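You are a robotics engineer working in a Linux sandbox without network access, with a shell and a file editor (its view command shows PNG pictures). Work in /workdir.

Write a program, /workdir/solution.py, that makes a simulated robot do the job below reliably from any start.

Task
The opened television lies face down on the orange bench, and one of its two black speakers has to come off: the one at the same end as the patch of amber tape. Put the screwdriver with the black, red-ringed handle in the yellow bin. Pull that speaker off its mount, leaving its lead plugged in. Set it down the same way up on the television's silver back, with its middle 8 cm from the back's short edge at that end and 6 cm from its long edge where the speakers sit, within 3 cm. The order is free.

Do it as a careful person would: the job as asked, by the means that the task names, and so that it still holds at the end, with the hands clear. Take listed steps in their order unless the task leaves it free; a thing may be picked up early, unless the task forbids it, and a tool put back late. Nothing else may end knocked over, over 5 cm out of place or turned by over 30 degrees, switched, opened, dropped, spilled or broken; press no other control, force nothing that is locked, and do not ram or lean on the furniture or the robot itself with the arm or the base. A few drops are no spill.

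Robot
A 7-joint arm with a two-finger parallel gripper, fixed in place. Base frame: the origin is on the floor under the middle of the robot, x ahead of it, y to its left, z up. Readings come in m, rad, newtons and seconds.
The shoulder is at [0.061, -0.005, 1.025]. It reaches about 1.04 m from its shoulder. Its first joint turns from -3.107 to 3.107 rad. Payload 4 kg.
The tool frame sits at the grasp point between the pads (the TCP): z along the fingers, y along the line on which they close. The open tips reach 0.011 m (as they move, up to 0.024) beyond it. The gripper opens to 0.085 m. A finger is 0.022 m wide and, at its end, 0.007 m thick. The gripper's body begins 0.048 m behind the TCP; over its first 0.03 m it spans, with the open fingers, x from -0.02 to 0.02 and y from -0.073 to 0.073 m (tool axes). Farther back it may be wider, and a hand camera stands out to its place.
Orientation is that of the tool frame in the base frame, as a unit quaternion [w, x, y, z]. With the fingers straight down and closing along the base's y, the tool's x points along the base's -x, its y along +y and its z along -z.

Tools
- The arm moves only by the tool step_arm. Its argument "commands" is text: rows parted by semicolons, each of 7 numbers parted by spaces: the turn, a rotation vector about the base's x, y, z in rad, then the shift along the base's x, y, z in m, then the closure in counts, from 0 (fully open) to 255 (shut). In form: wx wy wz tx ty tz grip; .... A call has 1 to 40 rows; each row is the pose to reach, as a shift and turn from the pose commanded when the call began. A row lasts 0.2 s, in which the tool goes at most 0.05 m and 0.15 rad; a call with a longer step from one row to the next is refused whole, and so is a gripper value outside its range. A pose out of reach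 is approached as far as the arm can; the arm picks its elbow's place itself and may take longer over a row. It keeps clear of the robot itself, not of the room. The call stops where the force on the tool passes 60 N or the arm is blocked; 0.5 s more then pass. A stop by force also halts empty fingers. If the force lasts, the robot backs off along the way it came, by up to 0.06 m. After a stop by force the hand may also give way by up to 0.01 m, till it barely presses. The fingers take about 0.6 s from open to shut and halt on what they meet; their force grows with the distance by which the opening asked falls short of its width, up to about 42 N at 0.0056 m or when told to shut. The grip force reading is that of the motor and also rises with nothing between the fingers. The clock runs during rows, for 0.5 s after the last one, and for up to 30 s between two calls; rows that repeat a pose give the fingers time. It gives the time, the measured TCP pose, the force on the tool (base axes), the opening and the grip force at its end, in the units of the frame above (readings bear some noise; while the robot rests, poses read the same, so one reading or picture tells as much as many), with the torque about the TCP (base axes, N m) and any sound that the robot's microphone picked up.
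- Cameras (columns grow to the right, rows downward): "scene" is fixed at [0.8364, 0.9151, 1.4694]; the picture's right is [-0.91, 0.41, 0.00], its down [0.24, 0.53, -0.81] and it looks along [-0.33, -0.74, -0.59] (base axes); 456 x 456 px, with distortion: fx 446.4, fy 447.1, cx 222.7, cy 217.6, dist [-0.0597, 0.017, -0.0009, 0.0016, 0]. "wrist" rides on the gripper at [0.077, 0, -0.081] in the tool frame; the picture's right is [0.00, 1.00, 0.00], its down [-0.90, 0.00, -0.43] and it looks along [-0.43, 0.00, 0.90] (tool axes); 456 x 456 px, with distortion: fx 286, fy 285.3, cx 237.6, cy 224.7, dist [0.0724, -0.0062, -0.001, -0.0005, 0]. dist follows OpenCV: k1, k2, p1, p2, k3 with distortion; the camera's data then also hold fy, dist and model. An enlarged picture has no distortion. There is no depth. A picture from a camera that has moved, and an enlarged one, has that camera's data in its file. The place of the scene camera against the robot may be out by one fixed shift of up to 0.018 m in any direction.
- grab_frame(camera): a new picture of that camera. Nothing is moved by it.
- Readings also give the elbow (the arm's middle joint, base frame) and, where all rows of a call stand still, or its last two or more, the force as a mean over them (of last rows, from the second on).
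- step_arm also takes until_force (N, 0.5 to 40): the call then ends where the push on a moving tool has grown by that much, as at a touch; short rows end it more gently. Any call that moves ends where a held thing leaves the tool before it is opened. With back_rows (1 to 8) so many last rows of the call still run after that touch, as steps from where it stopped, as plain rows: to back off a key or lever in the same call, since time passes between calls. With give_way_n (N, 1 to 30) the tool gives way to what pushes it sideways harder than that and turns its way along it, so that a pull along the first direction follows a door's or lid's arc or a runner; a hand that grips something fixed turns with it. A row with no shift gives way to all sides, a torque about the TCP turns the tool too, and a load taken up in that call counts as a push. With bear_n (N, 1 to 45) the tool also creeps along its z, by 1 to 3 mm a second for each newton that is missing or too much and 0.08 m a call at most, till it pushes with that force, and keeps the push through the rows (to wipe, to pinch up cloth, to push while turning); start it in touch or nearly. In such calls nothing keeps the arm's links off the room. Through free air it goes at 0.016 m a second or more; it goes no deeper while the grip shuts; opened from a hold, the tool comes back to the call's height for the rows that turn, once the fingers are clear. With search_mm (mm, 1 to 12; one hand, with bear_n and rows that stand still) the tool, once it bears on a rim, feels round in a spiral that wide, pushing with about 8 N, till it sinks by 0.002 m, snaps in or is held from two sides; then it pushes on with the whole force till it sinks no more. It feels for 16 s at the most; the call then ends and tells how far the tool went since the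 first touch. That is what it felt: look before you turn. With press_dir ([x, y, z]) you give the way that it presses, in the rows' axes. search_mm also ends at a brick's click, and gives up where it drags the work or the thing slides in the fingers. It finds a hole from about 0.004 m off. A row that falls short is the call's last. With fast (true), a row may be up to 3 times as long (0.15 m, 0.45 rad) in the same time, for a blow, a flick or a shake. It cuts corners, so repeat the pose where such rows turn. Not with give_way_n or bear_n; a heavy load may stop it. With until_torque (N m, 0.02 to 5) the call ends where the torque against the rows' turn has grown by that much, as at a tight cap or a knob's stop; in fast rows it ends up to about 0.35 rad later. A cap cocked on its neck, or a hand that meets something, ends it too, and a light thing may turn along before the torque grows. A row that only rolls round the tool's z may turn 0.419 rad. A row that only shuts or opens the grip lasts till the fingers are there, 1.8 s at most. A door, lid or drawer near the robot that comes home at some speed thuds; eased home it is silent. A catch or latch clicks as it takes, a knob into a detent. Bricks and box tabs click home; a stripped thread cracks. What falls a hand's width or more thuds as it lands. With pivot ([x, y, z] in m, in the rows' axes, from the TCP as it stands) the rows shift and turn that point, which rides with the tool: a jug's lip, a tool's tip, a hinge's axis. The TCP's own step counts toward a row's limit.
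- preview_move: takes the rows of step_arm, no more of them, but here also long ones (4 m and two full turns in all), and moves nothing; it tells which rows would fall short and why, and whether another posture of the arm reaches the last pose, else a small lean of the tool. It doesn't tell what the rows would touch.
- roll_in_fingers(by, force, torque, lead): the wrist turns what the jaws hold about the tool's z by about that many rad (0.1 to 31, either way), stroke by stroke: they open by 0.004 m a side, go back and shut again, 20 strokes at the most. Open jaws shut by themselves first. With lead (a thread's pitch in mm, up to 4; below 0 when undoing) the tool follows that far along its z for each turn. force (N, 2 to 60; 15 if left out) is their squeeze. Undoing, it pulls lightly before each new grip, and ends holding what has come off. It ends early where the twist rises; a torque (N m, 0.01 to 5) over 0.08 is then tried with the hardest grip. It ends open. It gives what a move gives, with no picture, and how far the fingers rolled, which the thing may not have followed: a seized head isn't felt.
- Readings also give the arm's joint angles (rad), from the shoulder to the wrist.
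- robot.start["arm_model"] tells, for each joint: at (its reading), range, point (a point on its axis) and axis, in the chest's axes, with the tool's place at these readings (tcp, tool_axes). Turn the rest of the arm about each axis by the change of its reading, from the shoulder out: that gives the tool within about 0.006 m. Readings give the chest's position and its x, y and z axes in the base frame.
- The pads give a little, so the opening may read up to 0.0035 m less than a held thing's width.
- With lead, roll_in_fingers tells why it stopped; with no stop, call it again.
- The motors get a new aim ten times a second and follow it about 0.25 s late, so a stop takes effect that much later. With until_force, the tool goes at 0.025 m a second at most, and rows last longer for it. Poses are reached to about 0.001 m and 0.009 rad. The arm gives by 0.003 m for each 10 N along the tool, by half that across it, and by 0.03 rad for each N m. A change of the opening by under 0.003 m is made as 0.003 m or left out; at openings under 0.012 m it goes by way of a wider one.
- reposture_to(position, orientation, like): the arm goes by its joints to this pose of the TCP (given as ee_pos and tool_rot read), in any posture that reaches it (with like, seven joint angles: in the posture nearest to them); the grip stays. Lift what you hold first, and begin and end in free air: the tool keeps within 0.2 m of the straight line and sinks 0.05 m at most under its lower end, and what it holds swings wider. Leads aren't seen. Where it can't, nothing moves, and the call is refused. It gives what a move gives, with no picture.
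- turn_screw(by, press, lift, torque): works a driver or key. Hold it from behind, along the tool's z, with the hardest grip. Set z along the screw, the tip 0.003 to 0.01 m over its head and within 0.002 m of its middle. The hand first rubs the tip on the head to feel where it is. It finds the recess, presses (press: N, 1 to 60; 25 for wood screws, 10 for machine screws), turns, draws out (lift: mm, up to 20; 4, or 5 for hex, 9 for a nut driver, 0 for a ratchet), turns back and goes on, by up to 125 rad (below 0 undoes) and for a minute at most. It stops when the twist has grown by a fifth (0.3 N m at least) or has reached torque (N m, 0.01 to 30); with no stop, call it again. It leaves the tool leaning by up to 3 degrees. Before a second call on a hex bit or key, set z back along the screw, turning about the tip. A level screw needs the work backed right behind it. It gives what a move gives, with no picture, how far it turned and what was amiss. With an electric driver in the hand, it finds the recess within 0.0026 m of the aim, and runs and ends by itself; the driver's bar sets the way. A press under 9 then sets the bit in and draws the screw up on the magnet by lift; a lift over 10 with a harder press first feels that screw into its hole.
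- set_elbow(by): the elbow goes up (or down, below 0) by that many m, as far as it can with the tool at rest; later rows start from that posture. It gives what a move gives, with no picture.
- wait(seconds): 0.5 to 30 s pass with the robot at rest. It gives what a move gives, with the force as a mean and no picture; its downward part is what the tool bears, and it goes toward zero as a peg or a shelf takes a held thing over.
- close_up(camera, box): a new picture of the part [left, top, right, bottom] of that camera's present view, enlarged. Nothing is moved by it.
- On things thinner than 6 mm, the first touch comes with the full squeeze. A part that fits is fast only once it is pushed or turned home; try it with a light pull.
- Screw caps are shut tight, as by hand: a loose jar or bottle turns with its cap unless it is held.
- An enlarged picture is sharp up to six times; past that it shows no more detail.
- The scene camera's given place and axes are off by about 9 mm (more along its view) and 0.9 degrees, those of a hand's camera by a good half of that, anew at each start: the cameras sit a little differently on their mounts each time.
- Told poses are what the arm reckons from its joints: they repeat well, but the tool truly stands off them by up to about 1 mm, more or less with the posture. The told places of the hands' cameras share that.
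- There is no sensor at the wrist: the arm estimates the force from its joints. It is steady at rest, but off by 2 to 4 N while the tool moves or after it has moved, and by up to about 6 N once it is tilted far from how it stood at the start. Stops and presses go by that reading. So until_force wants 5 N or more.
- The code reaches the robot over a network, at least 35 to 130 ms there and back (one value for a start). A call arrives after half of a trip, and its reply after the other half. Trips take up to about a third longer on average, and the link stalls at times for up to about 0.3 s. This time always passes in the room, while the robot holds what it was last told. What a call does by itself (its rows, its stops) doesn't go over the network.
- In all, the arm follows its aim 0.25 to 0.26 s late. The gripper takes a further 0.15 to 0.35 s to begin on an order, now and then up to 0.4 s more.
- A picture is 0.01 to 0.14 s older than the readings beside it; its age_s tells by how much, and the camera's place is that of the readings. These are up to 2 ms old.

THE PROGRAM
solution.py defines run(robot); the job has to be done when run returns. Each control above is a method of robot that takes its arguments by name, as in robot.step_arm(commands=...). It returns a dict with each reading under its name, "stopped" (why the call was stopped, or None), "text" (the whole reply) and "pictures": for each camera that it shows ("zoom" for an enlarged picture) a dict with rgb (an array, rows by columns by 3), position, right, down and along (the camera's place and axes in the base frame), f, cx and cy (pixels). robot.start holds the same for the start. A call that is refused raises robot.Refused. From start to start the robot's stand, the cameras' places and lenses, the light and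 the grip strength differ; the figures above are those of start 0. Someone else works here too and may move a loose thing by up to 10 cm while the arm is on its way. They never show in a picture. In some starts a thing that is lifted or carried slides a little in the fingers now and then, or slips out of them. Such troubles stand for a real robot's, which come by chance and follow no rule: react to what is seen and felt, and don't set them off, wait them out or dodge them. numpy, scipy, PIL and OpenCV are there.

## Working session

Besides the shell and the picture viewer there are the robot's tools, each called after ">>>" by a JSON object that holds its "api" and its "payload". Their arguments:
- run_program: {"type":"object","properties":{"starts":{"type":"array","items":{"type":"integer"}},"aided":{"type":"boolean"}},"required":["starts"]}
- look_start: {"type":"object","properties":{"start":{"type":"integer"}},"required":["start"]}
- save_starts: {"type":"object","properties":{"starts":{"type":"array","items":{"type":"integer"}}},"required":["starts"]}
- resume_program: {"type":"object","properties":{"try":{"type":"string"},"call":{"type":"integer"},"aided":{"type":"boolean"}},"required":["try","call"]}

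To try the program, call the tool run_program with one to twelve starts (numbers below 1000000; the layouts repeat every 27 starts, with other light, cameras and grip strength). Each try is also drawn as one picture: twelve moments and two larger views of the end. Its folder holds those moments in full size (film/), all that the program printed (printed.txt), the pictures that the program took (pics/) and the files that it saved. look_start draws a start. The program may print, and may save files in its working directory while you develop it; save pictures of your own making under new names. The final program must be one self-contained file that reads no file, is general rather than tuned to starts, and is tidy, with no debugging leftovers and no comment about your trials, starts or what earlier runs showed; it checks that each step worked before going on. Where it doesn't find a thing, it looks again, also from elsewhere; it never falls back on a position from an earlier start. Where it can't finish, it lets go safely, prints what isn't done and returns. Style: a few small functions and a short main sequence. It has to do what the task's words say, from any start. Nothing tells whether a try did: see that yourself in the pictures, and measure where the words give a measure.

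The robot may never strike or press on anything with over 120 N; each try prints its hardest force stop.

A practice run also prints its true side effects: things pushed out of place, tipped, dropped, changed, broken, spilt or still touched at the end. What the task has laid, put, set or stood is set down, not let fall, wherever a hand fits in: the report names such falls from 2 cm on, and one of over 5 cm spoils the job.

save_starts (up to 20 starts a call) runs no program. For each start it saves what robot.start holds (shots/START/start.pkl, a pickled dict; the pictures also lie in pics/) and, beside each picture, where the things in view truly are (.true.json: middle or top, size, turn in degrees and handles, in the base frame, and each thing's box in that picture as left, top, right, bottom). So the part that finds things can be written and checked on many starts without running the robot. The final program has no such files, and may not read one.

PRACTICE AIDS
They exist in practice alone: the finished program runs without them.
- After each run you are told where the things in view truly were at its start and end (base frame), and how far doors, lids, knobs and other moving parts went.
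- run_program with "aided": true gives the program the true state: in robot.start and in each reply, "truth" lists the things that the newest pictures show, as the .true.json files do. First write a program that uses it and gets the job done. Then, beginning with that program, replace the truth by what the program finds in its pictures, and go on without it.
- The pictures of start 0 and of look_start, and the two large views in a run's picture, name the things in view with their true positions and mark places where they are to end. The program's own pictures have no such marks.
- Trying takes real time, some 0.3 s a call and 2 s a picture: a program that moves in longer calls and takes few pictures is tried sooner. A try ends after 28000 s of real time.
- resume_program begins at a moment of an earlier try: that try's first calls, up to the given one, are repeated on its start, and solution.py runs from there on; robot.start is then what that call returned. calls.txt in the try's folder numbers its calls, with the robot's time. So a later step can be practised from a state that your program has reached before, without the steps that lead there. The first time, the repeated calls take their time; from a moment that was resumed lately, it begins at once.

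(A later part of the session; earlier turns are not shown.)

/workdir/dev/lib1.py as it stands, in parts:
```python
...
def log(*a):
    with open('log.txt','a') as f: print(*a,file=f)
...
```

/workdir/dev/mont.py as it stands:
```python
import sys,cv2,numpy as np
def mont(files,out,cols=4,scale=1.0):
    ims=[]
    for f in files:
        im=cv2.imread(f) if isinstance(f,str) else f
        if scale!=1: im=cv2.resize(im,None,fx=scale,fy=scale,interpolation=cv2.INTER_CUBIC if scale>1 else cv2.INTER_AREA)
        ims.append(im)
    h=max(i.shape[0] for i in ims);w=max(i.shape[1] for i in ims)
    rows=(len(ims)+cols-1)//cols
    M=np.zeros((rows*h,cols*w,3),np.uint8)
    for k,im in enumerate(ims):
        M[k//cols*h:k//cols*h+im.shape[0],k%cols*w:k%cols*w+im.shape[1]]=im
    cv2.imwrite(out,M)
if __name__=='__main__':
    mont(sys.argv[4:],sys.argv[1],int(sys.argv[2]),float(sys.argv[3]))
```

View /workdir/dev/m0.png

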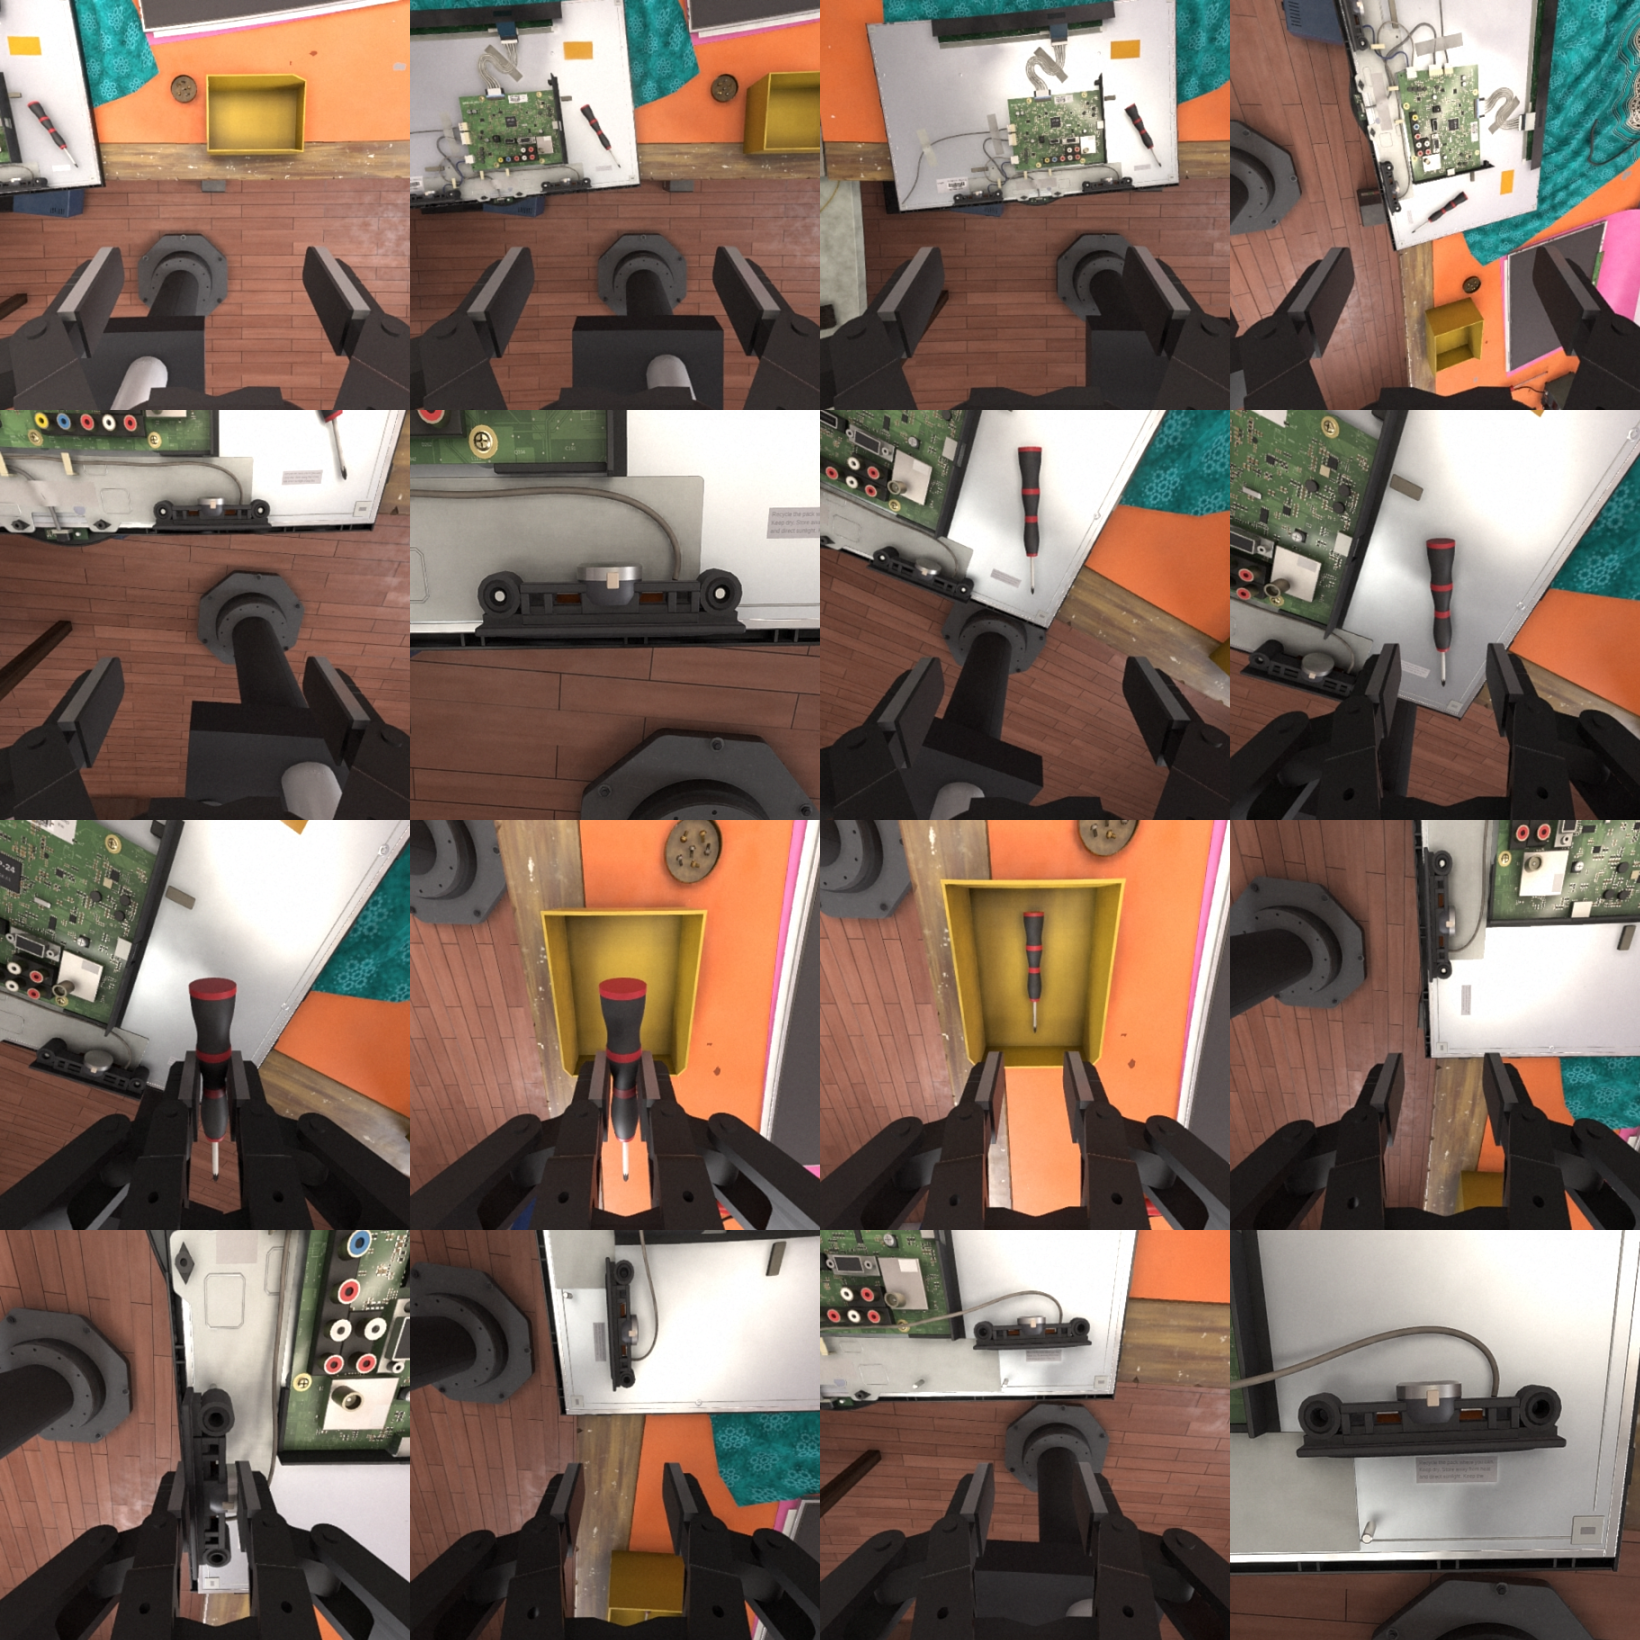

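>>> {"api": "run_program", "payload": {"starts": [11,12,13,14,17,19,20,24,25,29], "aided": true}}

```text
start 11: the program ran to its end; ended at 61 s after 44 calls; force stops 0; side effects: screwdriver was dropped, not set down; black cross-head screwdriver was let fall 7 cm into its place; picture: runs/009_start11/film.png
truly, at the start (base frame, m): black cross-head screwdriver middle [0.487, 0.186, 0.807], turned -150.0 degrees; salvage bin middle [0.52, -0.18, 0.817], turned 0.0 degrees; opened television middle [0.54, 0.403, 0.801], turned -85.0 degrees; right speaker middle [0.401, 0.257, 0.813], turned -85.0 degrees; tin lid middle [0.582, -0.047, 0.784], turned -90.0 degrees
truly, at the end (base frame, m): black cross-head screwdriver middle [0.497, 0.194, 0.807], turned -145.0 degrees; salvage bin middle [0.522, -0.18, 0.817], turned 0.0 degrees; opened television middle [0.54, 0.403, 0.801], turned -85.0 degrees; right speaker middle [0.401, 0.257, 0.815], turned -85.0 degrees; board screw middle [0.445, 0.303, 0.804], turned -85.0 degrees; main board middle [0.511, 0.353, 0.812], turned 170.0 degrees; right speaker lead middle [0.427, 0.382, 0.803]; tape on the bracket middle [0.4, 0.392, 0.801], its own corners [[0.387, 0.431, 0.801], [0.395, 0.351, 0.801], [0.413, 0.353, 0.801], [0.405, 0.433, 0.801]], 100% lying open; key and sensor board middle [0.369, 0.386, 0.795], turned -85.0 degrees; amber tape middle [0.644, 0.229, 0.8], its own corners [[0.628, 0.255, 0.8], [0.63, 0.202, 0.8], [0.66, 0.203, 0.8], [0.658, 0.256, 0.8]], 100% lying open; key lead middle [0.438, 0.446, 0.802]; television bezel middle [0.533, 0.402, 0.789], turned -85.0 degrees; key lead plug middle [0.484, 0.438, 0.808], turned 169.0 degrees; left speaker lead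 middle [0.413, 0.462, 0.806]; ribbon strand middle [0.612, 0.367, 0.802]; ribbon strand middle [0.613, 0.371, 0.802]

start 12: the program ran to its end; ended at 65 s after 44 calls; force stops 0; side effects: none; picture: runs/009_start12/film.png
truly, at the start (base frame, m): black cross-head screwdriver middle [0.537, 0.186, 0.807], turned -150.0 degrees; salvage bin middle [0.57, -0.18, 0.817], turned 0.0 degrees; opened television middle [0.59, 0.403, 0.801], turned -85.0 degrees; right speaker middle [0.451, 0.257, 0.813], turned -85.0 degrees; tin lid middle [0.632, -0.047, 0.784], turned -90.0 degrees
truly, at the end (base frame, m): black cross-head screwdriver middle [0.571, -0.18, 0.79], turned -89.0 degrees; salvage bin middle [0.57, -0.18, 0.817], turned 0.0 degrees; opened television middle [0.59, 0.402, 0.801], turned -85.0 degrees; right speaker middle [0.501, 0.197, 0.812], turned -84.0 degrees; board screw middle [0.495, 0.302, 0.804], turned -85.0 degrees; right speaker lead middle [0.496, 0.328, 0.809]; main board middle [0.56, 0.353, 0.812], turned 170.0 degrees; tape on the bracket middle [0.45, 0.392, 0.801], its own corners [[0.437, 0.431, 0.801], [0.445, 0.351, 0.801], [0.463, 0.353, 0.801], [0.455, 0.432, 0.801]], 100% lying open; key and sensor board middle [0.418, 0.385, 0.795], turned -85.0 degrees; speaker lead plug middle [0.496, 0.434, 0.808], turned 170.0 degrees; amber tape middle [0.693, 0.228, 0.8], its own corners [[0.678, 0.254, 0.8], [0.679, 0.201, 0.8], [0.709, 0.202, 0.8], [0.708, 0.255, 0.8]], 100% lying open; key lead middle [0.487, 0.446, 0.802]; television bezel middle [0.582, 0.402, 0.789], turned -85.0 degrees; key lead plug middle [0.534, 0.438, 0.808], turned 169.0 degrees; left speaker lead middle [0.463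, 0.461, 0.806]; backlight lead plug middle [0.555, 0.44, 0.808], turned 169.0 degrees

start 13: the program ran to its end; ended at 66 s after 44 calls; force stops 0; side effects: none; picture: runs/009_start13/film.png
truly, at the start (base frame, m): black cross-head screwdriver middle [0.487, 0.136, 0.807], turned -150.0 degrees; salvage bin middle [0.52, -0.23, 0.817], turned 0.0 degrees; opened television middle [0.54, 0.353, 0.801], turned -85.0 degrees; right speaker middle [0.401, 0.207, 0.813], turned -85.0 degrees; tin lid middle [0.582, -0.097, 0.784], turned -90.0 degrees
truly, at the end (base frame, m): salvage bin middle [0.52, -0.23, 0.817], turned 0.0 degrees; opened television middle [0.54, 0.353, 0.801], turned -85.0 degrees; right speaker middle [0.45, 0.148, 0.813], turned -85.0 degrees; board screw middle [0.445, 0.253, 0.804], turned -85.0 degrees; right speaker lead middle [0.437, 0.279, 0.804]; main board middle [0.51, 0.303, 0.813], turned 161.0 degrees; tape on the bracket middle [0.4, 0.342, 0.801], its own corners [[0.387, 0.381, 0.801], [0.395, 0.301, 0.801], [0.413, 0.303, 0.801], [0.405, 0.383, 0.801]], 100% lying open; key and sensor board middle [0.368, 0.336, 0.795], turned -85.0 degrees; speaker lead plug middle [0.446, 0.385, 0.808], turned 161.0 degrees; amber tape middle [0.643, 0.179, 0.8], its own corners [[0.628, 0.205, 0.8], [0.629, 0.152, 0.8], [0.659, 0.153, 0.8], [0.658, 0.206, 0.8]], 100% lying open; key lead middle [0.437, 0.396, 0.802]; television bezel middle [0.532, 0.352, 0.789], turned -85.0 degrees; key lead plug middle [0.484, 0.389, 0.808], turned 160.0 degrees; left speaker lead middle [0.413, 0.412, 0.806]; backlight lead plug middle [0.505, 0.391, 0.809], turned 160.0 degrees; ribbon strand middle [0.612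, 0.317, 0.803]

start 14: the program ran to its end; ended at 66 s after 44 calls; force stops 0; side effects: none; picture: runs/009_start14/film.png
truly, at the start (base frame, m): black cross-head screwdriver middle [0.537, 0.136, 0.807], turned -150.0 degrees; salvage bin middle [0.57, -0.23, 0.817], turned 0.0 degrees; opened television middle [0.59, 0.353, 0.801], turned -85.0 degrees; right speaker middle [0.451, 0.207, 0.813], turned -85.0 degrees; tin lid middle [0.632, -0.097, 0.784], turned -90.0 degrees
truly, at the end (base frame, m): salvage bin middle [0.57, -0.23, 0.817], turned 0.0 degrees; opened television middle [0.59, 0.352, 0.801], turned -85.0 degrees; right speaker middle [0.5, 0.149, 0.812], turned -84.0 degrees; board screw middle [0.494, 0.253, 0.804], turned -85.0 degrees; right speaker lead middle [0.495, 0.28, 0.809]; main board middle [0.56, 0.303, 0.812], turned 169.0 degrees; tape on the bracket middle [0.45, 0.342, 0.801], its own corners [[0.437, 0.381, 0.801], [0.445, 0.301, 0.801], [0.463, 0.303, 0.801], [0.455, 0.383, 0.801]], 100% lying open; key and sensor board middle [0.418, 0.336, 0.795], turned -85.0 degrees; speaker lead plug middle [0.496, 0.385, 0.808], turned 169.0 degrees; amber tape middle [0.693, 0.178, 0.8], its own corners [[0.677, 0.204, 0.799], [0.679, 0.151, 0.8], [0.709, 0.152, 0.8], [0.707, 0.205, 0.8]], 100% lying open; television bezel middle [0.582, 0.352, 0.789], turned -85.0 degrees; key lead middle [0.487, 0.396, 0.802]; key lead plug middle [0.534, 0.388, 0.808], turned 168.0 degrees; left speaker lead middle [0.463, 0.412, 0.806]; backlight lead plug middle [0.555, 0.39, 0.808], turned 168.0 degrees; ribbon strand middle [0.661, 0.317, 0.802]

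start 17: the program ran to its end; ended at 63 s after 44 calls; force stops 0; side effects: none; picture: runs/009_start17/film.png
truly, at the start (base frame, m): black cross-head screwdriver middle [0.537, 0.186, 0.807], turned -150.0 degrees; salvage bin middle [0.57, -0.18, 0.817], turned 0.0 degrees; opened television middle [0.59, 0.403, 0.801], turned -85.0 degrees; right speaker middle [0.451, 0.257, 0.813], turned -85.0 degrees
truly, at the end (base frame, m): black cross-head screwdriver middle [0.571, -0.179, 0.79], turned -89.0 degrees; salvage bin middle [0.57, -0.18, 0.817], turned 0.0 degrees; opened television middle [0.59, 0.403, 0.801], turned -85.0 degrees; right speaker middle [0.501, 0.199, 0.812], turned -83.0 degrees; board screw middle [0.495, 0.303, 0.804], turned -85.0 degrees; right speaker lead middle [0.496, 0.33, 0.809]; main board middle [0.56, 0.353, 0.812], turned 171.0 degrees; tape on the bracket middle [0.45, 0.392, 0.801], its own corners [[0.438, 0.431, 0.801], [0.445, 0.351, 0.801], [0.463, 0.353, 0.801], [0.456, 0.433, 0.801]], 100% lying open; key and sensor board middle [0.418, 0.386, 0.794], turned -85.0 degrees; amber tape middle [0.693, 0.229, 0.8], its own corners [[0.678, 0.255, 0.8], [0.679, 0.202, 0.8], [0.709, 0.203, 0.8], [0.708, 0.256, 0.8]], 100% lying open; key lead middle [0.488, 0.446, 0.802]; television bezel middle [0.583, 0.402, 0.789], turned -85.0 degrees; ribbon strand middle [0.662, 0.367, 0.803]; ribbon strand middle [0.663, 0.371, 0.802]; tape on the ribbon middle [0.67, 0.364, 0.801], its own corners [[0.69, 0.397, 0.799], [0.638, 0.343, 0.799], [0.649, 0.331, 0.799], [0.701, 0.386, 0.799]], 100% lying open; ribbon strand middle [0.664, 0.375, 0.802]

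start 19: the program ran to its end; ended at 64 s after 44 calls; force stops 0; side effects: none; picture: runs/009_start19/film.png
truly, at the start (base frame, m): black cross-head screwdriver middle [0.537, 0.136, 0.807], turned -150.0 degrees; salvage bin middle [0.57, -0.23, 0.817], turned 0.0 degrees; opened television middle [0.59, 0.353, 0.801], turned -85.0 degrees; right speaker middle [0.451, 0.207, 0.813], turned -85.0 degrees; tin lid middle [0.632, -0.097, 0.784], turned -90.0 degrees
truly, at the end (base frame, m): black cross-head screwdriver middle [0.57, -0.23, 0.79], turned -90.0 degrees; salvage bin middle [0.57, -0.23, 0.817], turned 0.0 degrees; opened television middle [0.59, 0.353, 0.801], turned -85.0 degrees; right speaker middle [0.502, 0.15, 0.812], turned -82.0 degrees; board screw middle [0.495, 0.253, 0.804], turned -85.0 degrees; right speaker lead middle [0.496, 0.281, 0.809]; main board middle [0.561, 0.303, 0.812], turned 170.0 degrees; tape on the bracket middle [0.451, 0.342, 0.801], its own corners [[0.438, 0.381, 0.801], [0.446, 0.301, 0.801], [0.463, 0.303, 0.801], [0.456, 0.383, 0.801]], 100% lying open; key and sensor board middle [0.419, 0.336, 0.794], turned -85.0 degrees; amber tape middle [0.694, 0.179, 0.8], its own corners [[0.678, 0.205, 0.8], [0.68, 0.152, 0.8], [0.71, 0.153, 0.8], [0.708, 0.206, 0.8]], 100% lying open; key lead middle [0.488, 0.396, 0.802]; television bezel middle [0.583, 0.352, 0.789], turned -85.0 degrees; key lead plug middle [0.534, 0.389, 0.808], turned 170.0 degrees; left speaker lead middle [0.464, 0.412, 0.806]; ribbon strand middle [0.662, 0.317, 0.802]; ribbon strand middle [0.663, 0.321, 0.802]

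start 20: the program ran to its end; ended at 66 s after 44 calls; force stops 0; side effects: none; picture: runs/009_start20/film.png
truly, at the start (base frame, m): black cross-head screwdriver middle [0.587, 0.136, 0.807], turned -150.0 degrees; salvage bin middle [0.62, -0.23, 0.817], turned 0.0 degrees; opened television middle [0.64, 0.353, 0.801], turned -85.0 degrees; right speaker middle [0.501, 0.207, 0.813], turned -85.0 degrees
truly, at the end (base frame, m): salvage bin middle [0.62, -0.23, 0.817], turned 0.0 degrees; opened television middle [0.639, 0.353, 0.801], turned -85.0 degrees; right speaker middle [0.55, 0.149, 0.812], turned -84.0 degrees; board screw middle [0.544, 0.253, 0.804], turned -85.0 degrees; right speaker lead middle [0.546, 0.279, 0.809]; main board middle [0.61, 0.303, 0.812], turned 170.0 degrees; tape on the bracket middle [0.5, 0.342, 0.801], its own corners [[0.487, 0.381, 0.801], [0.495, 0.301, 0.801], [0.513, 0.303, 0.801], [0.505, 0.383, 0.801]], 100% lying open; key and sensor board middle [0.468, 0.336, 0.795], turned -85.0 degrees; amber tape middle [0.743, 0.178, 0.8], its own corners [[0.727, 0.205, 0.8], [0.729, 0.152, 0.8], [0.759, 0.152, 0.8], [0.757, 0.205, 0.8]], 100% lying open; key lead middle [0.537, 0.396, 0.802]; television bezel middle [0.632, 0.352, 0.789], turned -85.0 degrees; key lead plug middle [0.584, 0.388, 0.808], turned 169.0 degrees; left speaker lead middle [0.513, 0.412, 0.806]; ribbon strand middle [0.711, 0.317, 0.803]; ribbon strand middle [0.713, 0.321, 0.802]; tape on the ribbon middle [0.72, 0.314, 0.801], its own corners [[0.74, 0.347, 0.8], [0.688, 0.293, 0.799], [0.699, 0.281, 0.799], [0.751, 0.336, 0.8]], 100% lying open

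start 24: the program ran to its end; ended at 64 s after 44 calls; force stops 0; side effects: none; picture: runs/009_start24/film.png
truly, at the start (base frame, m): black cross-head screwdriver middle [0.537, 0.136, 0.807], turned -150.0 degrees; salvage bin middle [0.57, -0.23, 0.817], turned 0.0 degrees; opened television middle [0.59, 0.353, 0.801], turned -85.0 degrees; right speaker middle [0.451, 0.207, 0.813], turned -85.0 degrees; tin lid middle [0.632, -0.097, 0.784], turned -90.0 degrees
truly, at the end (base frame, m): black cross-head screwdriver middle [0.571, -0.229, 0.79], turned -89.0 degrees; salvage bin middle [0.57, -0.23, 0.817], turned 0.0 degrees; opened television middle [0.59, 0.353, 0.801], turned -85.0 degrees; right speaker middle [0.5, 0.149, 0.812], turned -84.0 degrees; board screw middle [0.495, 0.253, 0.804], turned -85.0 degrees; right speaker lead middle [0.495, 0.28, 0.809]; main board middle [0.56, 0.303, 0.812], turned 172.0 degrees; tape on the bracket middle [0.45, 0.342, 0.801], its own corners [[0.437, 0.381, 0.801], [0.445, 0.301, 0.801], [0.463, 0.303, 0.801], [0.455, 0.383, 0.801]], 100% lying open; key and sensor board middle [0.418, 0.336, 0.794], turned -85.0 degrees; amber tape middle [0.693, 0.179, 0.8], its own corners [[0.677, 0.205, 0.8], [0.679, 0.152, 0.8], [0.709, 0.153, 0.8], [0.707, 0.206, 0.8]], 100% lying open; key lead middle [0.488, 0.396, 0.802]; television bezel middle [0.582, 0.352, 0.789], turned -85.0 degrees; ribbon strand middle [0.662, 0.317, 0.802]; ribbon strand middle [0.663, 0.321, 0.802]; tape on the ribbon middle [0.67, 0.314, 0.801], its own corners [[0.69, 0.347, 0.799], [0.638, 0.293, 0.799], [0.649, 0.281, 0.799], [0.701, 0.336, 0.799]], 100% lying open; ribbon strand middle [0.664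, 0.325, 0.803]

start 25: the program ran to its end; ended at 63 s after 44 calls; force stops 0; side effects: none; picture: runs/009_start25/film.png
truly, at the start (base frame, m): black cross-head screwdriver middle [0.587, 0.136, 0.807], turned -150.0 degrees; salvage bin middle [0.62, -0.23, 0.817], turned 0.0 degrees; opened television middle [0.64, 0.353, 0.801], turned -85.0 degrees; right speaker middle [0.501, 0.207, 0.813], turned -85.0 degrees; tin lid middle [0.682, -0.097, 0.784], turned -90.0 degrees
truly, at the end (base frame, m): salvage bin middle [0.62, -0.23, 0.817], turned 0.0 degrees; opened television middle [0.64, 0.353, 0.801], turned -85.0 degrees; right speaker middle [0.55, 0.149, 0.812], turned -83.0 degrees; board screw middle [0.545, 0.253, 0.804], turned -85.0 degrees; right speaker lead middle [0.545, 0.279, 0.809]; main board middle [0.61, 0.303, 0.812], turned 167.0 degrees; tape on the bracket middle [0.5, 0.342, 0.801], its own corners [[0.487, 0.381, 0.801], [0.495, 0.301, 0.801], [0.513, 0.303, 0.801], [0.505, 0.383, 0.801]], 100% lying open; key and sensor board middle [0.468, 0.336, 0.795], turned -85.0 degrees; speaker lead plug middle [0.546, 0.385, 0.808], turned 167.0 degrees; key lead middle [0.537, 0.396, 0.802]; amber tape middle [0.743, 0.179, 0.8], its own corners [[0.728, 0.205, 0.8], [0.729, 0.152, 0.8], [0.759, 0.153, 0.8], [0.758, 0.206, 0.8]], 100% lying open; television bezel middle [0.632, 0.352, 0.789], turned -85.0 degrees; key lead plug middle [0.584, 0.389, 0.808], turned 167.0 degrees; left speaker lead middle [0.513, 0.412, 0.806]; backlight lead plug middle [0.605, 0.391, 0.808], turned 167.0 degrees; ribbon strand middle [0.712, 0.317, 0.803]

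start 29: the program ran to its end; ended at 65 s after 44 calls; force stops 0; side effects: none; picture: runs/009_start29/film.png
truly, at the start (base frame, m): black cross-head screwdriver middle [0.537, 0.186, 0.807], turned -150.0 degrees; salvage bin middle [0.57, -0.18, 0.817], turned 0.0 degrees; opened television middle [0.59, 0.403, 0.801], turned -85.0 degrees; right speaker middle [0.451, 0.257, 0.813], turned -85.0 degrees; tin lid middle [0.632, -0.047, 0.784], turned -90.0 degrees
truly, at the end (base frame, m): black cross-head screwdriver middle [0.571, -0.181, 0.79], turned -90.0 degrees; salvage bin middle [0.57, -0.18, 0.817], turned 0.0 degrees; opened television middle [0.59, 0.403, 0.801], turned -84.0 degrees; right speaker middle [0.501, 0.198, 0.812], turned -84.0 degrees; board screw middle [0.495, 0.303, 0.804], turned -84.0 degrees; right speaker lead middle [0.497, 0.328, 0.809]; main board middle [0.561, 0.353, 0.812], turned 171.0 degrees; tape on the bracket middle [0.45, 0.392, 0.801], its own corners [[0.438, 0.431, 0.801], [0.445, 0.351, 0.801], [0.463, 0.353, 0.801], [0.456, 0.432, 0.801]], 100% lying open; key and sensor board middle [0.419, 0.386, 0.794], turned -84.0 degrees; amber tape middle [0.694, 0.229, 0.8], its own corners [[0.678, 0.255, 0.799], [0.68, 0.202, 0.8], [0.71, 0.203, 0.8], [0.708, 0.256, 0.8]], 100% lying open; key lead middle [0.488, 0.446, 0.802]; television bezel middle [0.583, 0.402, 0.789], turned -84.0 degrees; key lead plug middle [0.534, 0.438, 0.808], turned 170.0 degrees; left speaker lead middle [0.463, 0.462, 0.806]; ribbon strand middle [0.662, 0.367, 0.802]; ribbon strand middle [0.663, 0.371, 0.802]
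```

```bash
cd /workdir; python3 - <<'E'
import re
last={}
on=False
for l in open('runs/009_start11/log.txt'):
    l=l.rstrip()
    if l.startswith('    '):
        n=l.split('[')[0]
        if last.get(n)!=l and on and 'tele' not in n: print(l)
        last[n]=l
    else:
        on=float(re.search(r't=(\S+)',l).group(1))>18
        l=re.sub(r' [qT]=\[.*?\]','',l); l=re.sub(r'stop=None ','',l)
        if on: print(l[:230].replace('the force on the tool changed by as much as was asked; the commanded pose now lies on the row','force'))
E
python3 - <<'E'
import pickle,sys,cv2
sys.path.insert(0,'dev'); from mont import mont
D={d[0]:d for d in pickle.load(open('runs/009_start11/data.pkl','rb'))}
mont([D[k][1]['rgb'][...,::-1] for k in ('sdheld','bin','inbin','sp275','spheld','end185')],'dev/m0.png',3,0.9)
E
```

```text
go [0.3412 0.2518 0.952 ] t=18.4 p=[0.3416, 0.2515, 0.9522] F=[-0.9, 0.2, -0.9] gap=0.0853 ff=0.2 []
go [0.4524 0.166  0.976 ] t=20.1 p=[0.453, 0.1649, 0.9758] F=[-1.4, -0.7, -1.2] gap=0.0853 ff=0.1 []
go [0.5043 0.196  0.9   ] t=21.6 p=[0.5049, 0.1958, 0.8998] F=[-1.0, -0.5, -1.4] gap=0.0432 ff=0.0 []
go [0.5043 0.196  0.824 ] t=22.8 p=[0.5049, 0.1956, 0.8236] F=[-1.3, -0.7, -0.5] gap=0.0432 ff=0.0 []
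go [0.5043 0.196  0.824 ] t=24.3 p=[0.5046, 0.1957, 0.8241] F=[-0.7, -1.7, -0.9] gap=0.0152 ff=39.7 ['mean force: [-0.85, -1.49, -0.58]']
go [0.5043 0.196  0.92  ] t=25.7 p=[0.5045, 0.1956, 0.9207] F=[-1.1, -0.9, -1.2] gap=0.0 ff=32.5 stop=stopped in row 4: the held thing left the tool; the commanded pose is now the measured one ['heard: thud', 'stopped in row 4: th
    black cross-head screwdriver [0.492, 0.198, 0.807] -150.0 46 [0.791, 0.822]
go [ 0.52 -0.16  0.98] t=28.7 p=[0.5195, -0.1608, 0.9796] F=[0.2, -0.5, -1.2] gap=0.0 ff=32.2 []
    black cross-head screwdriver [0.492, 0.198, 0.806] -150.0 45 [0.791, 0.822]
go [ 0.52 -0.16  0.83] t=30.3 p=[0.5196, -0.1595, 0.8297] F=[-1.1, 0.0, -0.4] gap=0.0 ff=31.9 []
go [ 0.52 -0.16  0.8 ] t=32.6 p=[0.5195, -0.16, 0.8069] F=[-2.2, -1.2, 0.4] gap=0.0 ff=29.9 stop=stopped in row 8: force's line, as far along 
go [ 0.5195 -0.16    0.8069] t=34.1 p=[0.5195, -0.16, 0.8069] F=[-0.7, -1.5, -0.1] gap=0.03 ff=0.1 ['mean force: [-1.26, -1.39, 0.15]']
go [ 0.52 -0.18  0.97] t=35.9 p=[0.5208, -0.1796, 0.9707] F=[-1.2, 0.2, -0.2] gap=0.03 ff=0.1 []
    salvage bin [0.522, -0.18, 0.817] 0.0 0 [0.78, 0.855]
go [0.4062 0.1972 0.952 ] t=38.7 p=[0.4069, 0.1976, 0.9516] F=[-1.4, -0.3, -0.2] gap=0.04 ff=0.2 []
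go [0.401 0.257 0.89 ] t=40.1 p=[0.4009, 0.2571, 0.89] F=[-0.4, -0.2, -0.2] gap=0.04 ff=0.0 []
go [0.401 0.257 0.835] t=41.5 p=[0.4011, 0.2573, 0.835] F=[0.2, -1.0, 0.2] gap=0.04 ff=0.0 []
go [0.401 0.257 0.82 ] t=43.2 p=[0.402, 0.2568, 0.8235] F=[-0.5, 0.5, 0.9] gap=0.04 ff=0.1 stop=stopped in row 5: force's line, as far along a
go [0.402  0.2568 0.8265] t=44.1 p=[0.4022, 0.2566, 0.8256] F=[-0.9, 0.1, -1.3] gap=0.04 ff=0.0 []
go [0.402  0.2568 0.8265] t=45.7 p=[0.4013, 0.2567, 0.8269] F=[-3.3, -1.4, -1.5] gap=0.0224 ff=40.0 ['mean force: [-2.24, -0.56, -1.49]']
go [0.401 0.257 0.855] t=49.3 p=[0.4014, 0.2572, 0.8552] F=[-1.0, 0.2, 0.0] gap=0.0 ff=32.6 stop=stopped in row 16: the held thing left the tool; the commanded pose is now the measured one ['heard: pop', 'stopped in row 16: the he
    black cross-head screwdriver [0.493, 0.198, 0.807] -150.0 45 [0.791, 0.822]
    right speaker [0.401, 0.257, 0.815] -85.0 0 [0.802, 0.827]
go [0.45  0.198 0.855] t=50.9 p=[0.4503, 0.1979, 0.8549] F=[-0.8, -0.1, -1.5] gap=0.0 ff=32.0 []
go [0.45  0.198 0.815] t=53.7 p=[0.4507, 0.1986, 0.8234] F=[-0.7, -0.4, 0.0] gap=0.0 ff=32.1 stop=stopped in row 11: force's line, as far alon
go [0.4507 0.1986 0.8234] t=55.1 p=[0.4497, 0.1975, 0.8225] F=[-1.8, -0.9, -0.9] gap=0.04 ff=0.1 ['mean force: [-1.43, -0.73, -0.75]']
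go [0.45  0.198 0.9  ] t=56.2 p=[0.4493, 0.1976, 0.8996] F=[-0.9, -0.1, -2.9] gap=0.04 ff=0.1 []
go [0.4552 0.1382 0.952 ] t=57.4 p=[0.4546, 0.1373, 0.9521] F=[-1.1, -1.6, -0.7] gap=0.04 ff=0.1 []
    black cross-head screwdriver [0.497, 0.194, 0.807] -145.0 45 [0.792, 0.822]
go [0.3902 0.1928 0.952 ] t=60.8 p=[0.3893, 0.1919, 0.9517] F=[-1.0, 0.0, -0.7] gap=0.04 ff=0.1 []
```

View /workdir/dev/m0.png

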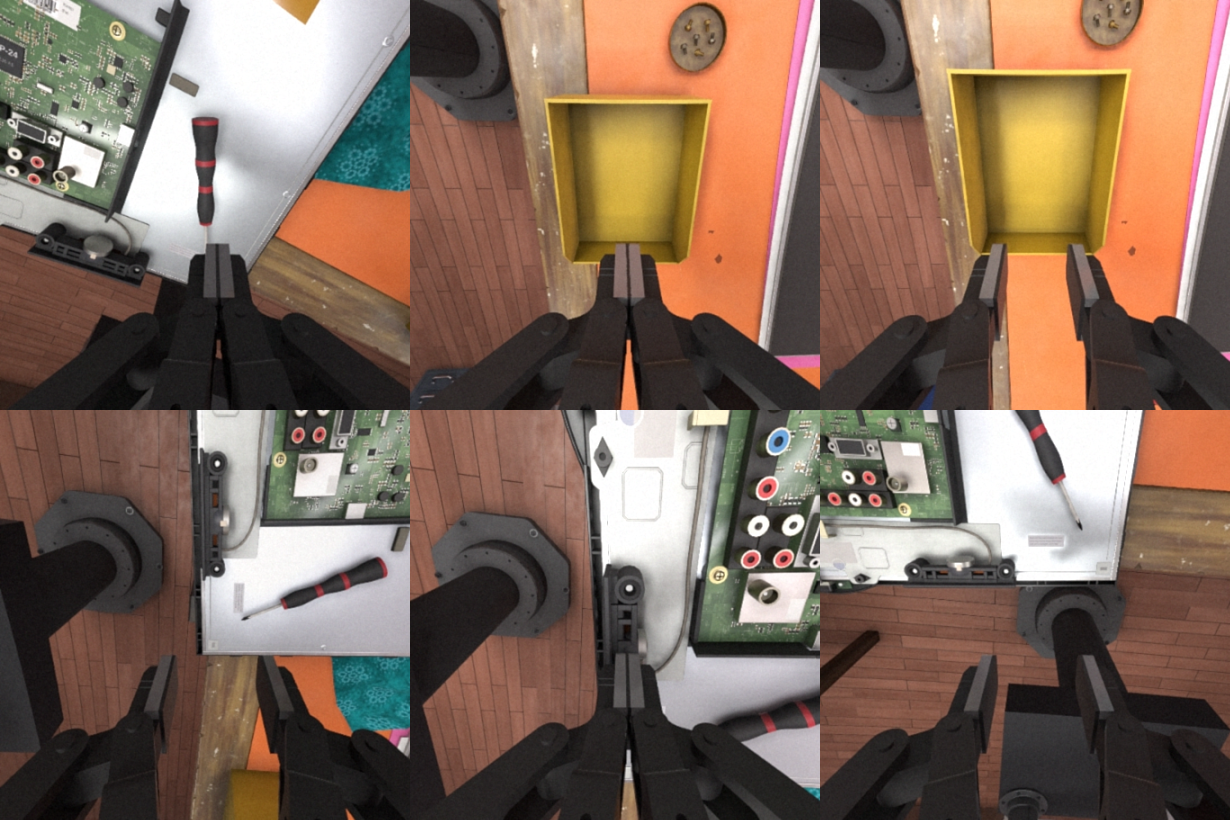

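```bash
cd /workdir; mkdir -p data; cp runs/008_start10/data.pkl data/10.pkl; for d in runs/009_start*; do cp $d/data.pkl data/${d##*start}.pkl; done; cat > dev/cal.py <<'E'
import pickle,glob,cv2,numpy as np,itertools,time
from scipy.spatial.transform import Rotation as Rot
from scipy.optimize import least_squares
def load(n): return {d[0]:d for d in pickle.load(open(f'/workdir/data/{n}.pkl','rb'))}
NS=sorted(int(f.split('/')[-1][:-4]) for f in glob.glob('/workdir/data/*.pkl'))
class View:
    def __init__(s,pic,fix=np.zeros(7)):
        told=np.array([pic['right'],pic['down'],pic['along']])
        s.axes=Rot.from_rotvec(fix[:3]).as_matrix()@told
        s.place=pic['position']+fix[3:6]@told
        k=1+fix[6]
        s.lens=np.array([[pic['f']*k,0,pic['cx']],[0,pic.get('fy',pic['f'])*k,pic['cy']],[0,0,1]])
        s.dist=np.array(pic.get('dist',np.zeros(5)),float); s.rgb=pic['rgb']
    def rays(s,px):
        n=cv2.undistortPoints(np.asarray(px,float).reshape(-1,1,2),s.lens,s.dist)[:,0]
        r=np.c_[n,np.ones(len(n))]@s.axes
        return r/np.linalg.norm(r,axis=1,keepdims=True)
    def on_level(s,px,z):
        r=s.rays(px); return s.place+r*((z-s.place[2])/r[:,2])[:,None]
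    def pixels(s,P):
        c=(np.asarray(P,float).reshape(-1,3)-s.place)@s.axes.T
        x,y=c[:,0]/c[:,2],c[:,1]/c[:,2]; k1,k2,p1,p2,k3=s.dist; r=x*x+y*y; g=1+r*(k1+r*(k2+r*k3))
        return np.c_[s.lens[0,0]*(x*g+2*p1*x*y+p2*(r+2*x*x))+s.lens[0,2],s.lens[1,1]*(y*g+p1*(r+2*y*y)+2*p2*x*y)+s.lens[1,2]]
def calibrate(pics,fprior=0.01,verbose=False):
    sift=cv2.SIFT_create(enable_precise_upscale=True); mask=np.zeros((456,456),np.uint8); mask[:265]=255
    F=[sift.detectAndCompute(cv2.cvtColor(p['rgb'],cv2.COLOR_RGB2GRAY),mask) for p in pics]
    pairs=[]
    for i,j in itertools.combinations(range(len(pics)),2):
        m=[a for a,b in cv2.BFMatcher().knnMatch(F[i][1],F[j][1],k=2) if a.distance<0.75*b.distance]
        if m: pairs.append([i,j,np.array([F[i][0][a.queryIdx].pt for a in m]),np.array([F[j][0][a.trainIdx].pt for a in m])])
    def miss(fix):
        V=[View(p,fix) for p in pics]; out=[]
        for i,j,a,b in pairs:
            ra,rb=V[i].rays(a),V[j].rays(b); base=V[j].place-V[i].place
            na,nb=np.cross(base,ra),np.cross(base,rb)
            out.append(np.sum(na*rb,1)/np.sqrt(np.sum(na*na,1)+np.sum(nb*nb,1)))
        return np.concatenate(out)
    prior=np.array([.005]*3+[.003]*3+[fprior])
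    fix=np.zeros(7)
    for sc in (0.01,0.002):
        fix=least_squares(lambda x:np.r_[miss(x*prior)/sc,x],fix/prior,loss='cauchy').x*prior
    r=miss(fix)
    if verbose: print([(i,j,len(a)) for i,j,a,b in pairs],'inl',(abs(r)<0.003).sum(),'med',np.median(abs(r)).round(5))
    return fix
def amber(rgb):
    h=cv2.cvtColor(rgb,cv2.COLOR_RGB2HSV); return h
if __name__=='__main__':
  for n in NS:
    D=load(n); t=time.time()
    fix=calibrate([D[k][1] for k in ('start','s1','s2','s3','s4')],verbose=n<12)
    t=time.time()-t
    fix2=calibrate([D[k][1] for k in ('start','s1','s2','s3','s4','sp185','sd0','sd1')])
    out=[]
    for fx in (np.zeros(7),fix,fix2):
      for k in ('sp185z','sp275'):
        v=View(D[k][1],fx); sp=np.array(D[k][4]['right speaker']['centre']); u=np.array([-.0872,.9962,0]); w=np.array([.9962,.0872,0])
        g=cv2.GaussianBlur(cv2.cvtColor(v.rgb,cv2.COLOR_RGB2GRAY).astype(np.float32),(0,0),1)
        P=[]
        for sg in (-1,1):
            c=v.pixels(sp+sg*0.038*u+0.001*w+[0,0,0.006])[0].round().astype(int); R=int(v.lens[0,0]/0.21*0.006)
            b=g[c[1]-R:c[1]+R+1,c[0]-R:c[0]+R+1]; G=cv2.GaussianBlur(b,(0,0),R/6)-cv2.GaussianBlur(b,(0,0),R/2); y,x=np.unravel_index(G.argmax(),G.shape)
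            r=max(3,R//2); y+=c[1]-R; x+=c[0]-R; b=g[y-r:y+r+1,x-r:x+r+1]; b=np.clip(b-(b.max()+b.min())/2,0,None); m=cv2.moments(b)
            P.append(v.on_level([[x-r+m['m10']/m['m00'],y-r+m['m01']/m['m00']]],0.818)[0])
        d=(P[0]+P[1])/2-sp; out.append('(%4.1f %4.1f %4.1f)'%(d@u*1e3,d@w*1e3,np.linalg.norm(P[0]-P[1])*1e3))
    print(n,'%.1fs'%t,np.round(fix*1e3,1),*out)
E
python3 dev/cal.py
```

```text
[(0, 1, 3), (0, 2, 5), (0, 3, 4), (0, 4, 8), (1, 2, 40), (1, 3, 13), (1, 4, 12), (2, 3, 74), (2, 4, 47), (3, 4, 97)] inl 197 med 0.00134
10 0.6s [-0.9 -6.7 -3.9  0.1 -0.2 -0.4  1.6] ( 2.6  1.5 75.2) (-3.0  4.0 83.9) ( 0.8  2.0 75.2) (-3.0  5.0 84.7) ( 0.9  1.6 77.2) (-2.9  5.2 85.8)
[(0, 1, 17), (0, 2, 55), (0, 3, 19), (0, 4, 20), (1, 2, 61), (1, 3, 39), (1, 4, 7), (2, 3, 135), (2, 4, 33), (3, 4, 132)] inl 518 med 1e-05Traceback (most recent call last):
  File "/workdir/dev/cal.py", line 62, in <module>
    r=max(3,R//2); y+=c[1]-R; x+=c[0]-R; b=g[y-r:y+r+1,x-r:x+r+1]; b=np.clip(b-(b.max()+b.min())/2,0,None); m=cv2.moments(b)
                                                                                ~~~~~^^
    return umr_maximum(a, axis, None, out, keepdims, initial, where)
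ValueError: zero-size array to reduction operation maximum which has no identity
```

```bash
cd /workdir; python3 - <<'E'
s=open('dev/cal.py').read()
s=s.replace("fix=least_squares(lambda x:np.r_[miss(x*prior)/sc,x],fix/prior,loss='cauchy').x*prior","fix=least_squares(lambda x:np.r_[np.tanh(miss(x*prior)/sc),x],fix/prior).x*prior")
s=s.replace("for sc in (0.01,0.002):","for sc in (0.02,0.006,0.003):").replace("cv2.SIFT_create(enable","cv2.SIFT_create(contrastThreshold=0.015,enable").replace("('sp185z','sp275')","('sp185z','sp185')")
open('dev/cal.py','w').write(s)
E
python3 dev/cal.py
```

```text
[(0, 1, 14), (0, 2, 21), (0, 3, 11), (0, 4, 22), (1, 2, 92), (1, 3, 33), (1, 4, 24), (2, 3, 113), (2, 4, 51), (3, 4, 101)] inl 301 med 0.00111
10 1.0s [ 1.5 -6.7 -4.2  0.1 -0.8 -0.7 -0.6] ( 2.6  1.5 75.2) (-1.9  3.6 84.6) ( 0.8  2.2 75.4) ( 1.0  2.3 75.3) ( 0.7  1.7 77.0) ( 0.9  1.8 76.9)
[(0, 1, 47), (0, 2, 82), (0, 3, 28), (0, 4, 27), (1, 2, 109), (1, 3, 64), (1, 4, 12), (2, 3, 207), (2, 4, 52), (3, 4, 156)] inl 546 med 0.00092
11 1.2s [-3.4 -6.5  3.6 -1.9 -4.2 -3.6 -4.4] (-0.8 -3.5 76.5) (-0.6 -3.4 76.4) (-0.0  2.7 77.2) ( 0.2  2.9 77.2) ( 0.5  2.4 77.6) ( 0.7  2.6 77.5)
12 0.9s [ 7.8 -9.2  3.4 -0.  -0.3  1.8  6.6] ( 1.6  4.3 78.2) ( 1.8  4.4 78.2) (-0.0  1.7 77.2) ( 0.2  1.9 77.2) (-0.1  1.2 76.9) ( 0.2  1.4 76.9)
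13 0.8s [-4.9  4.3  1.5  1.9 -1.2 -0.7 -4.3] (-0.6 -2.6 76.2) (-2.8  1.9 81.5) (-1.6  0.1 76.5) (-1.3  0.2 76.5) (-1.0  0.2 76.6) (-0.8  0.3 76.7)
14 1.4s [ 2.5 -5.1  6.8 -3.8  1.1  1.4  3.3] (-4.4  4.0 80.0) (-4.2  4.1 80.0) (-1.0  1.7 79.5) (-0.8  1.9 79.5) (-0.4  1.5 78.6) (-0.2  1.6 78.6)
17 1.2s [ 7.1 -9.2 -6.4 -1.2  2.9 -2.8 -0.1] ( 1.8  3.7 74.7) ( 2.1  3.8 74.6) ( 0.6  0.5 76.1) ( 0.8  0.6 76.0) ( 1.0  0.5 77.2) ( 1.2  0.6 77.1)
19 1.1s [ 5.  -9.5  1.3 -0.6  0.2 -1.4  2.5] ( 2.5  1.3 76.1) (-1.5  3.9 84.5) ( 1.2  0.4 76.4) ( 1.4  0.6 76.4) ( 1.3  0.2 77.0) ( 1.5  0.4 76.9)
20 1.0s [-2.7 -4.2 -2.1  3.3 -0.3 -2.4 -4. ] ( 3.1  0.1 75.4) ( 3.4  0.2 75.4) (-1.1  2.1 76.4) (-0.9  2.2 76.3) (-1.1  2.2 76.4) (-0.8  2.4 76.4)
24 1.0s [ 7.9  9.7 -4.5 -3.3  4.2  2.   6.6] ( 2.9  1.9 81.7) ( 3.2  2.3 82.1) (-2.3  1.6 77.3) (-2.2  1.8 77.2) (-2.2  1.8 77.1) (-2.1  1.9 76.9)
25 0.9s [-2.   6.5 -1.3  3.  -0.3  1.8  6.4] ( 1.7  3.7 78.9) ( 1.8  3.8 78.7) (-0.1  3.3 77.8) (-0.0  3.4 77.7) (-0.4  2.9 77.2) (-0.3  3.0 77.0)
29 1.0s [ 0.4  2.8 -7.8 -1.9  2.5 -0.8 -1.7] (-3.3  1.8 75.7) (-3.3  1.9 75.6) (-1.5 -0.3 76.4) (-1.4 -0.2 76.3) (-1.2 -0.1 76.5) (-1.1  0.1 76.4)
```

```bash
cd /workdir; cat > dev/col.py <<'E'
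import sys; sys.path.insert(0,'/workdir/dev')
from cal import *
import os
if os.path.exists('dev/fix.pkl'): FIX=pickle.load(open('dev/fix.pkl','rb'))
else:
    FIX={n:calibrate([load(n)[k][1] for k in ('start','s1','s2','s3','s4','sd0')]) for n in NS}; pickle.dump(FIX,open('dev/fix.pkl','wb'))
def hsv(rgb):
    h=cv2.cvtColor(rgb.astype(np.float32)/255,cv2.COLOR_RGB2HSV); h[...,0]=(h[...,0]+90)%360-90; return h
if __name__=='__main__':
  def st(v,P):
    px=v.pixels(P).round().astype(int); px=px[(px>=0).all(1)&(px<456).all(1)]; H=hsv(v.rgb)[px[:,1],px[:,0]]
    q=np.percentile(H,[5,95],axis=0); return 'h%3d-%3d s%2d-%2d v%2d-%3d'%(q[0,0],q[1,0],q[0,1]*100,q[1,1]*100,q[0,2]*100,q[1,2]*100)
  def grid(c,a,b): return np.array([[c[0]+x,c[1]+y,c[2]] for x in np.linspace(-a,a,15) for y in np.linspace(-b,b,15)])
  print('tape | bin | bench | wood | silver')
  for n in NS:
    D=load(n); T=D['s3'][4]; b=np.array(T['salvage bin']['centre']); t=np.array(T['amber tape']['centre']); tv=np.array(T['opened television']['centre'])
    v1,v2,v3=[View(D[k][1],FIX[n]) for k in('s1','s2','s3')]
    print(n,st(v2,grid(t,.008,.018)),'|',st(v1,grid(b+[0,0,.03],.05,.075)),'|',st(v1,grid(b+[0,-.16,-.037],.03,.03)),'|',st(v1,grid(b+[-.09,-.1,-.037],.015,.1)),'|',st(v3,grid(tv+[0,.2,0],.05,.04)))
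E
python3 dev/col.py; python3 - <<'E'
import sys; sys.path.insert(0,'/workdir/dev')
from col import *
from mont import mont
ims=[]
for n in NS:
    D=load(n); ims.append(np.hstack([D['sd0'][1]['rgb'][:230,190:290],D['inbin'][1]['rgb'][40:270,190:290],D['s2'][1]['rgb'][20:250,150:280]])[...,::-1])
mont(ims,'dev/m0.png',4,1.15)
E
```

```text
tape | bin | bench | wood | silverTraceback (most recent call last):
  File "/workdir/dev/col.py", line 16, in <module>
    D=load(n); T=D['s3'][4]; b=np.array(T['salvage bin']['centre']); t=np.array(T['amber tape']['centre']); tv=np.array(T['opened television']['centre'])
                                                                                ~^^^^^^^^^^^^^^
KeyError: 'amber tape'
```

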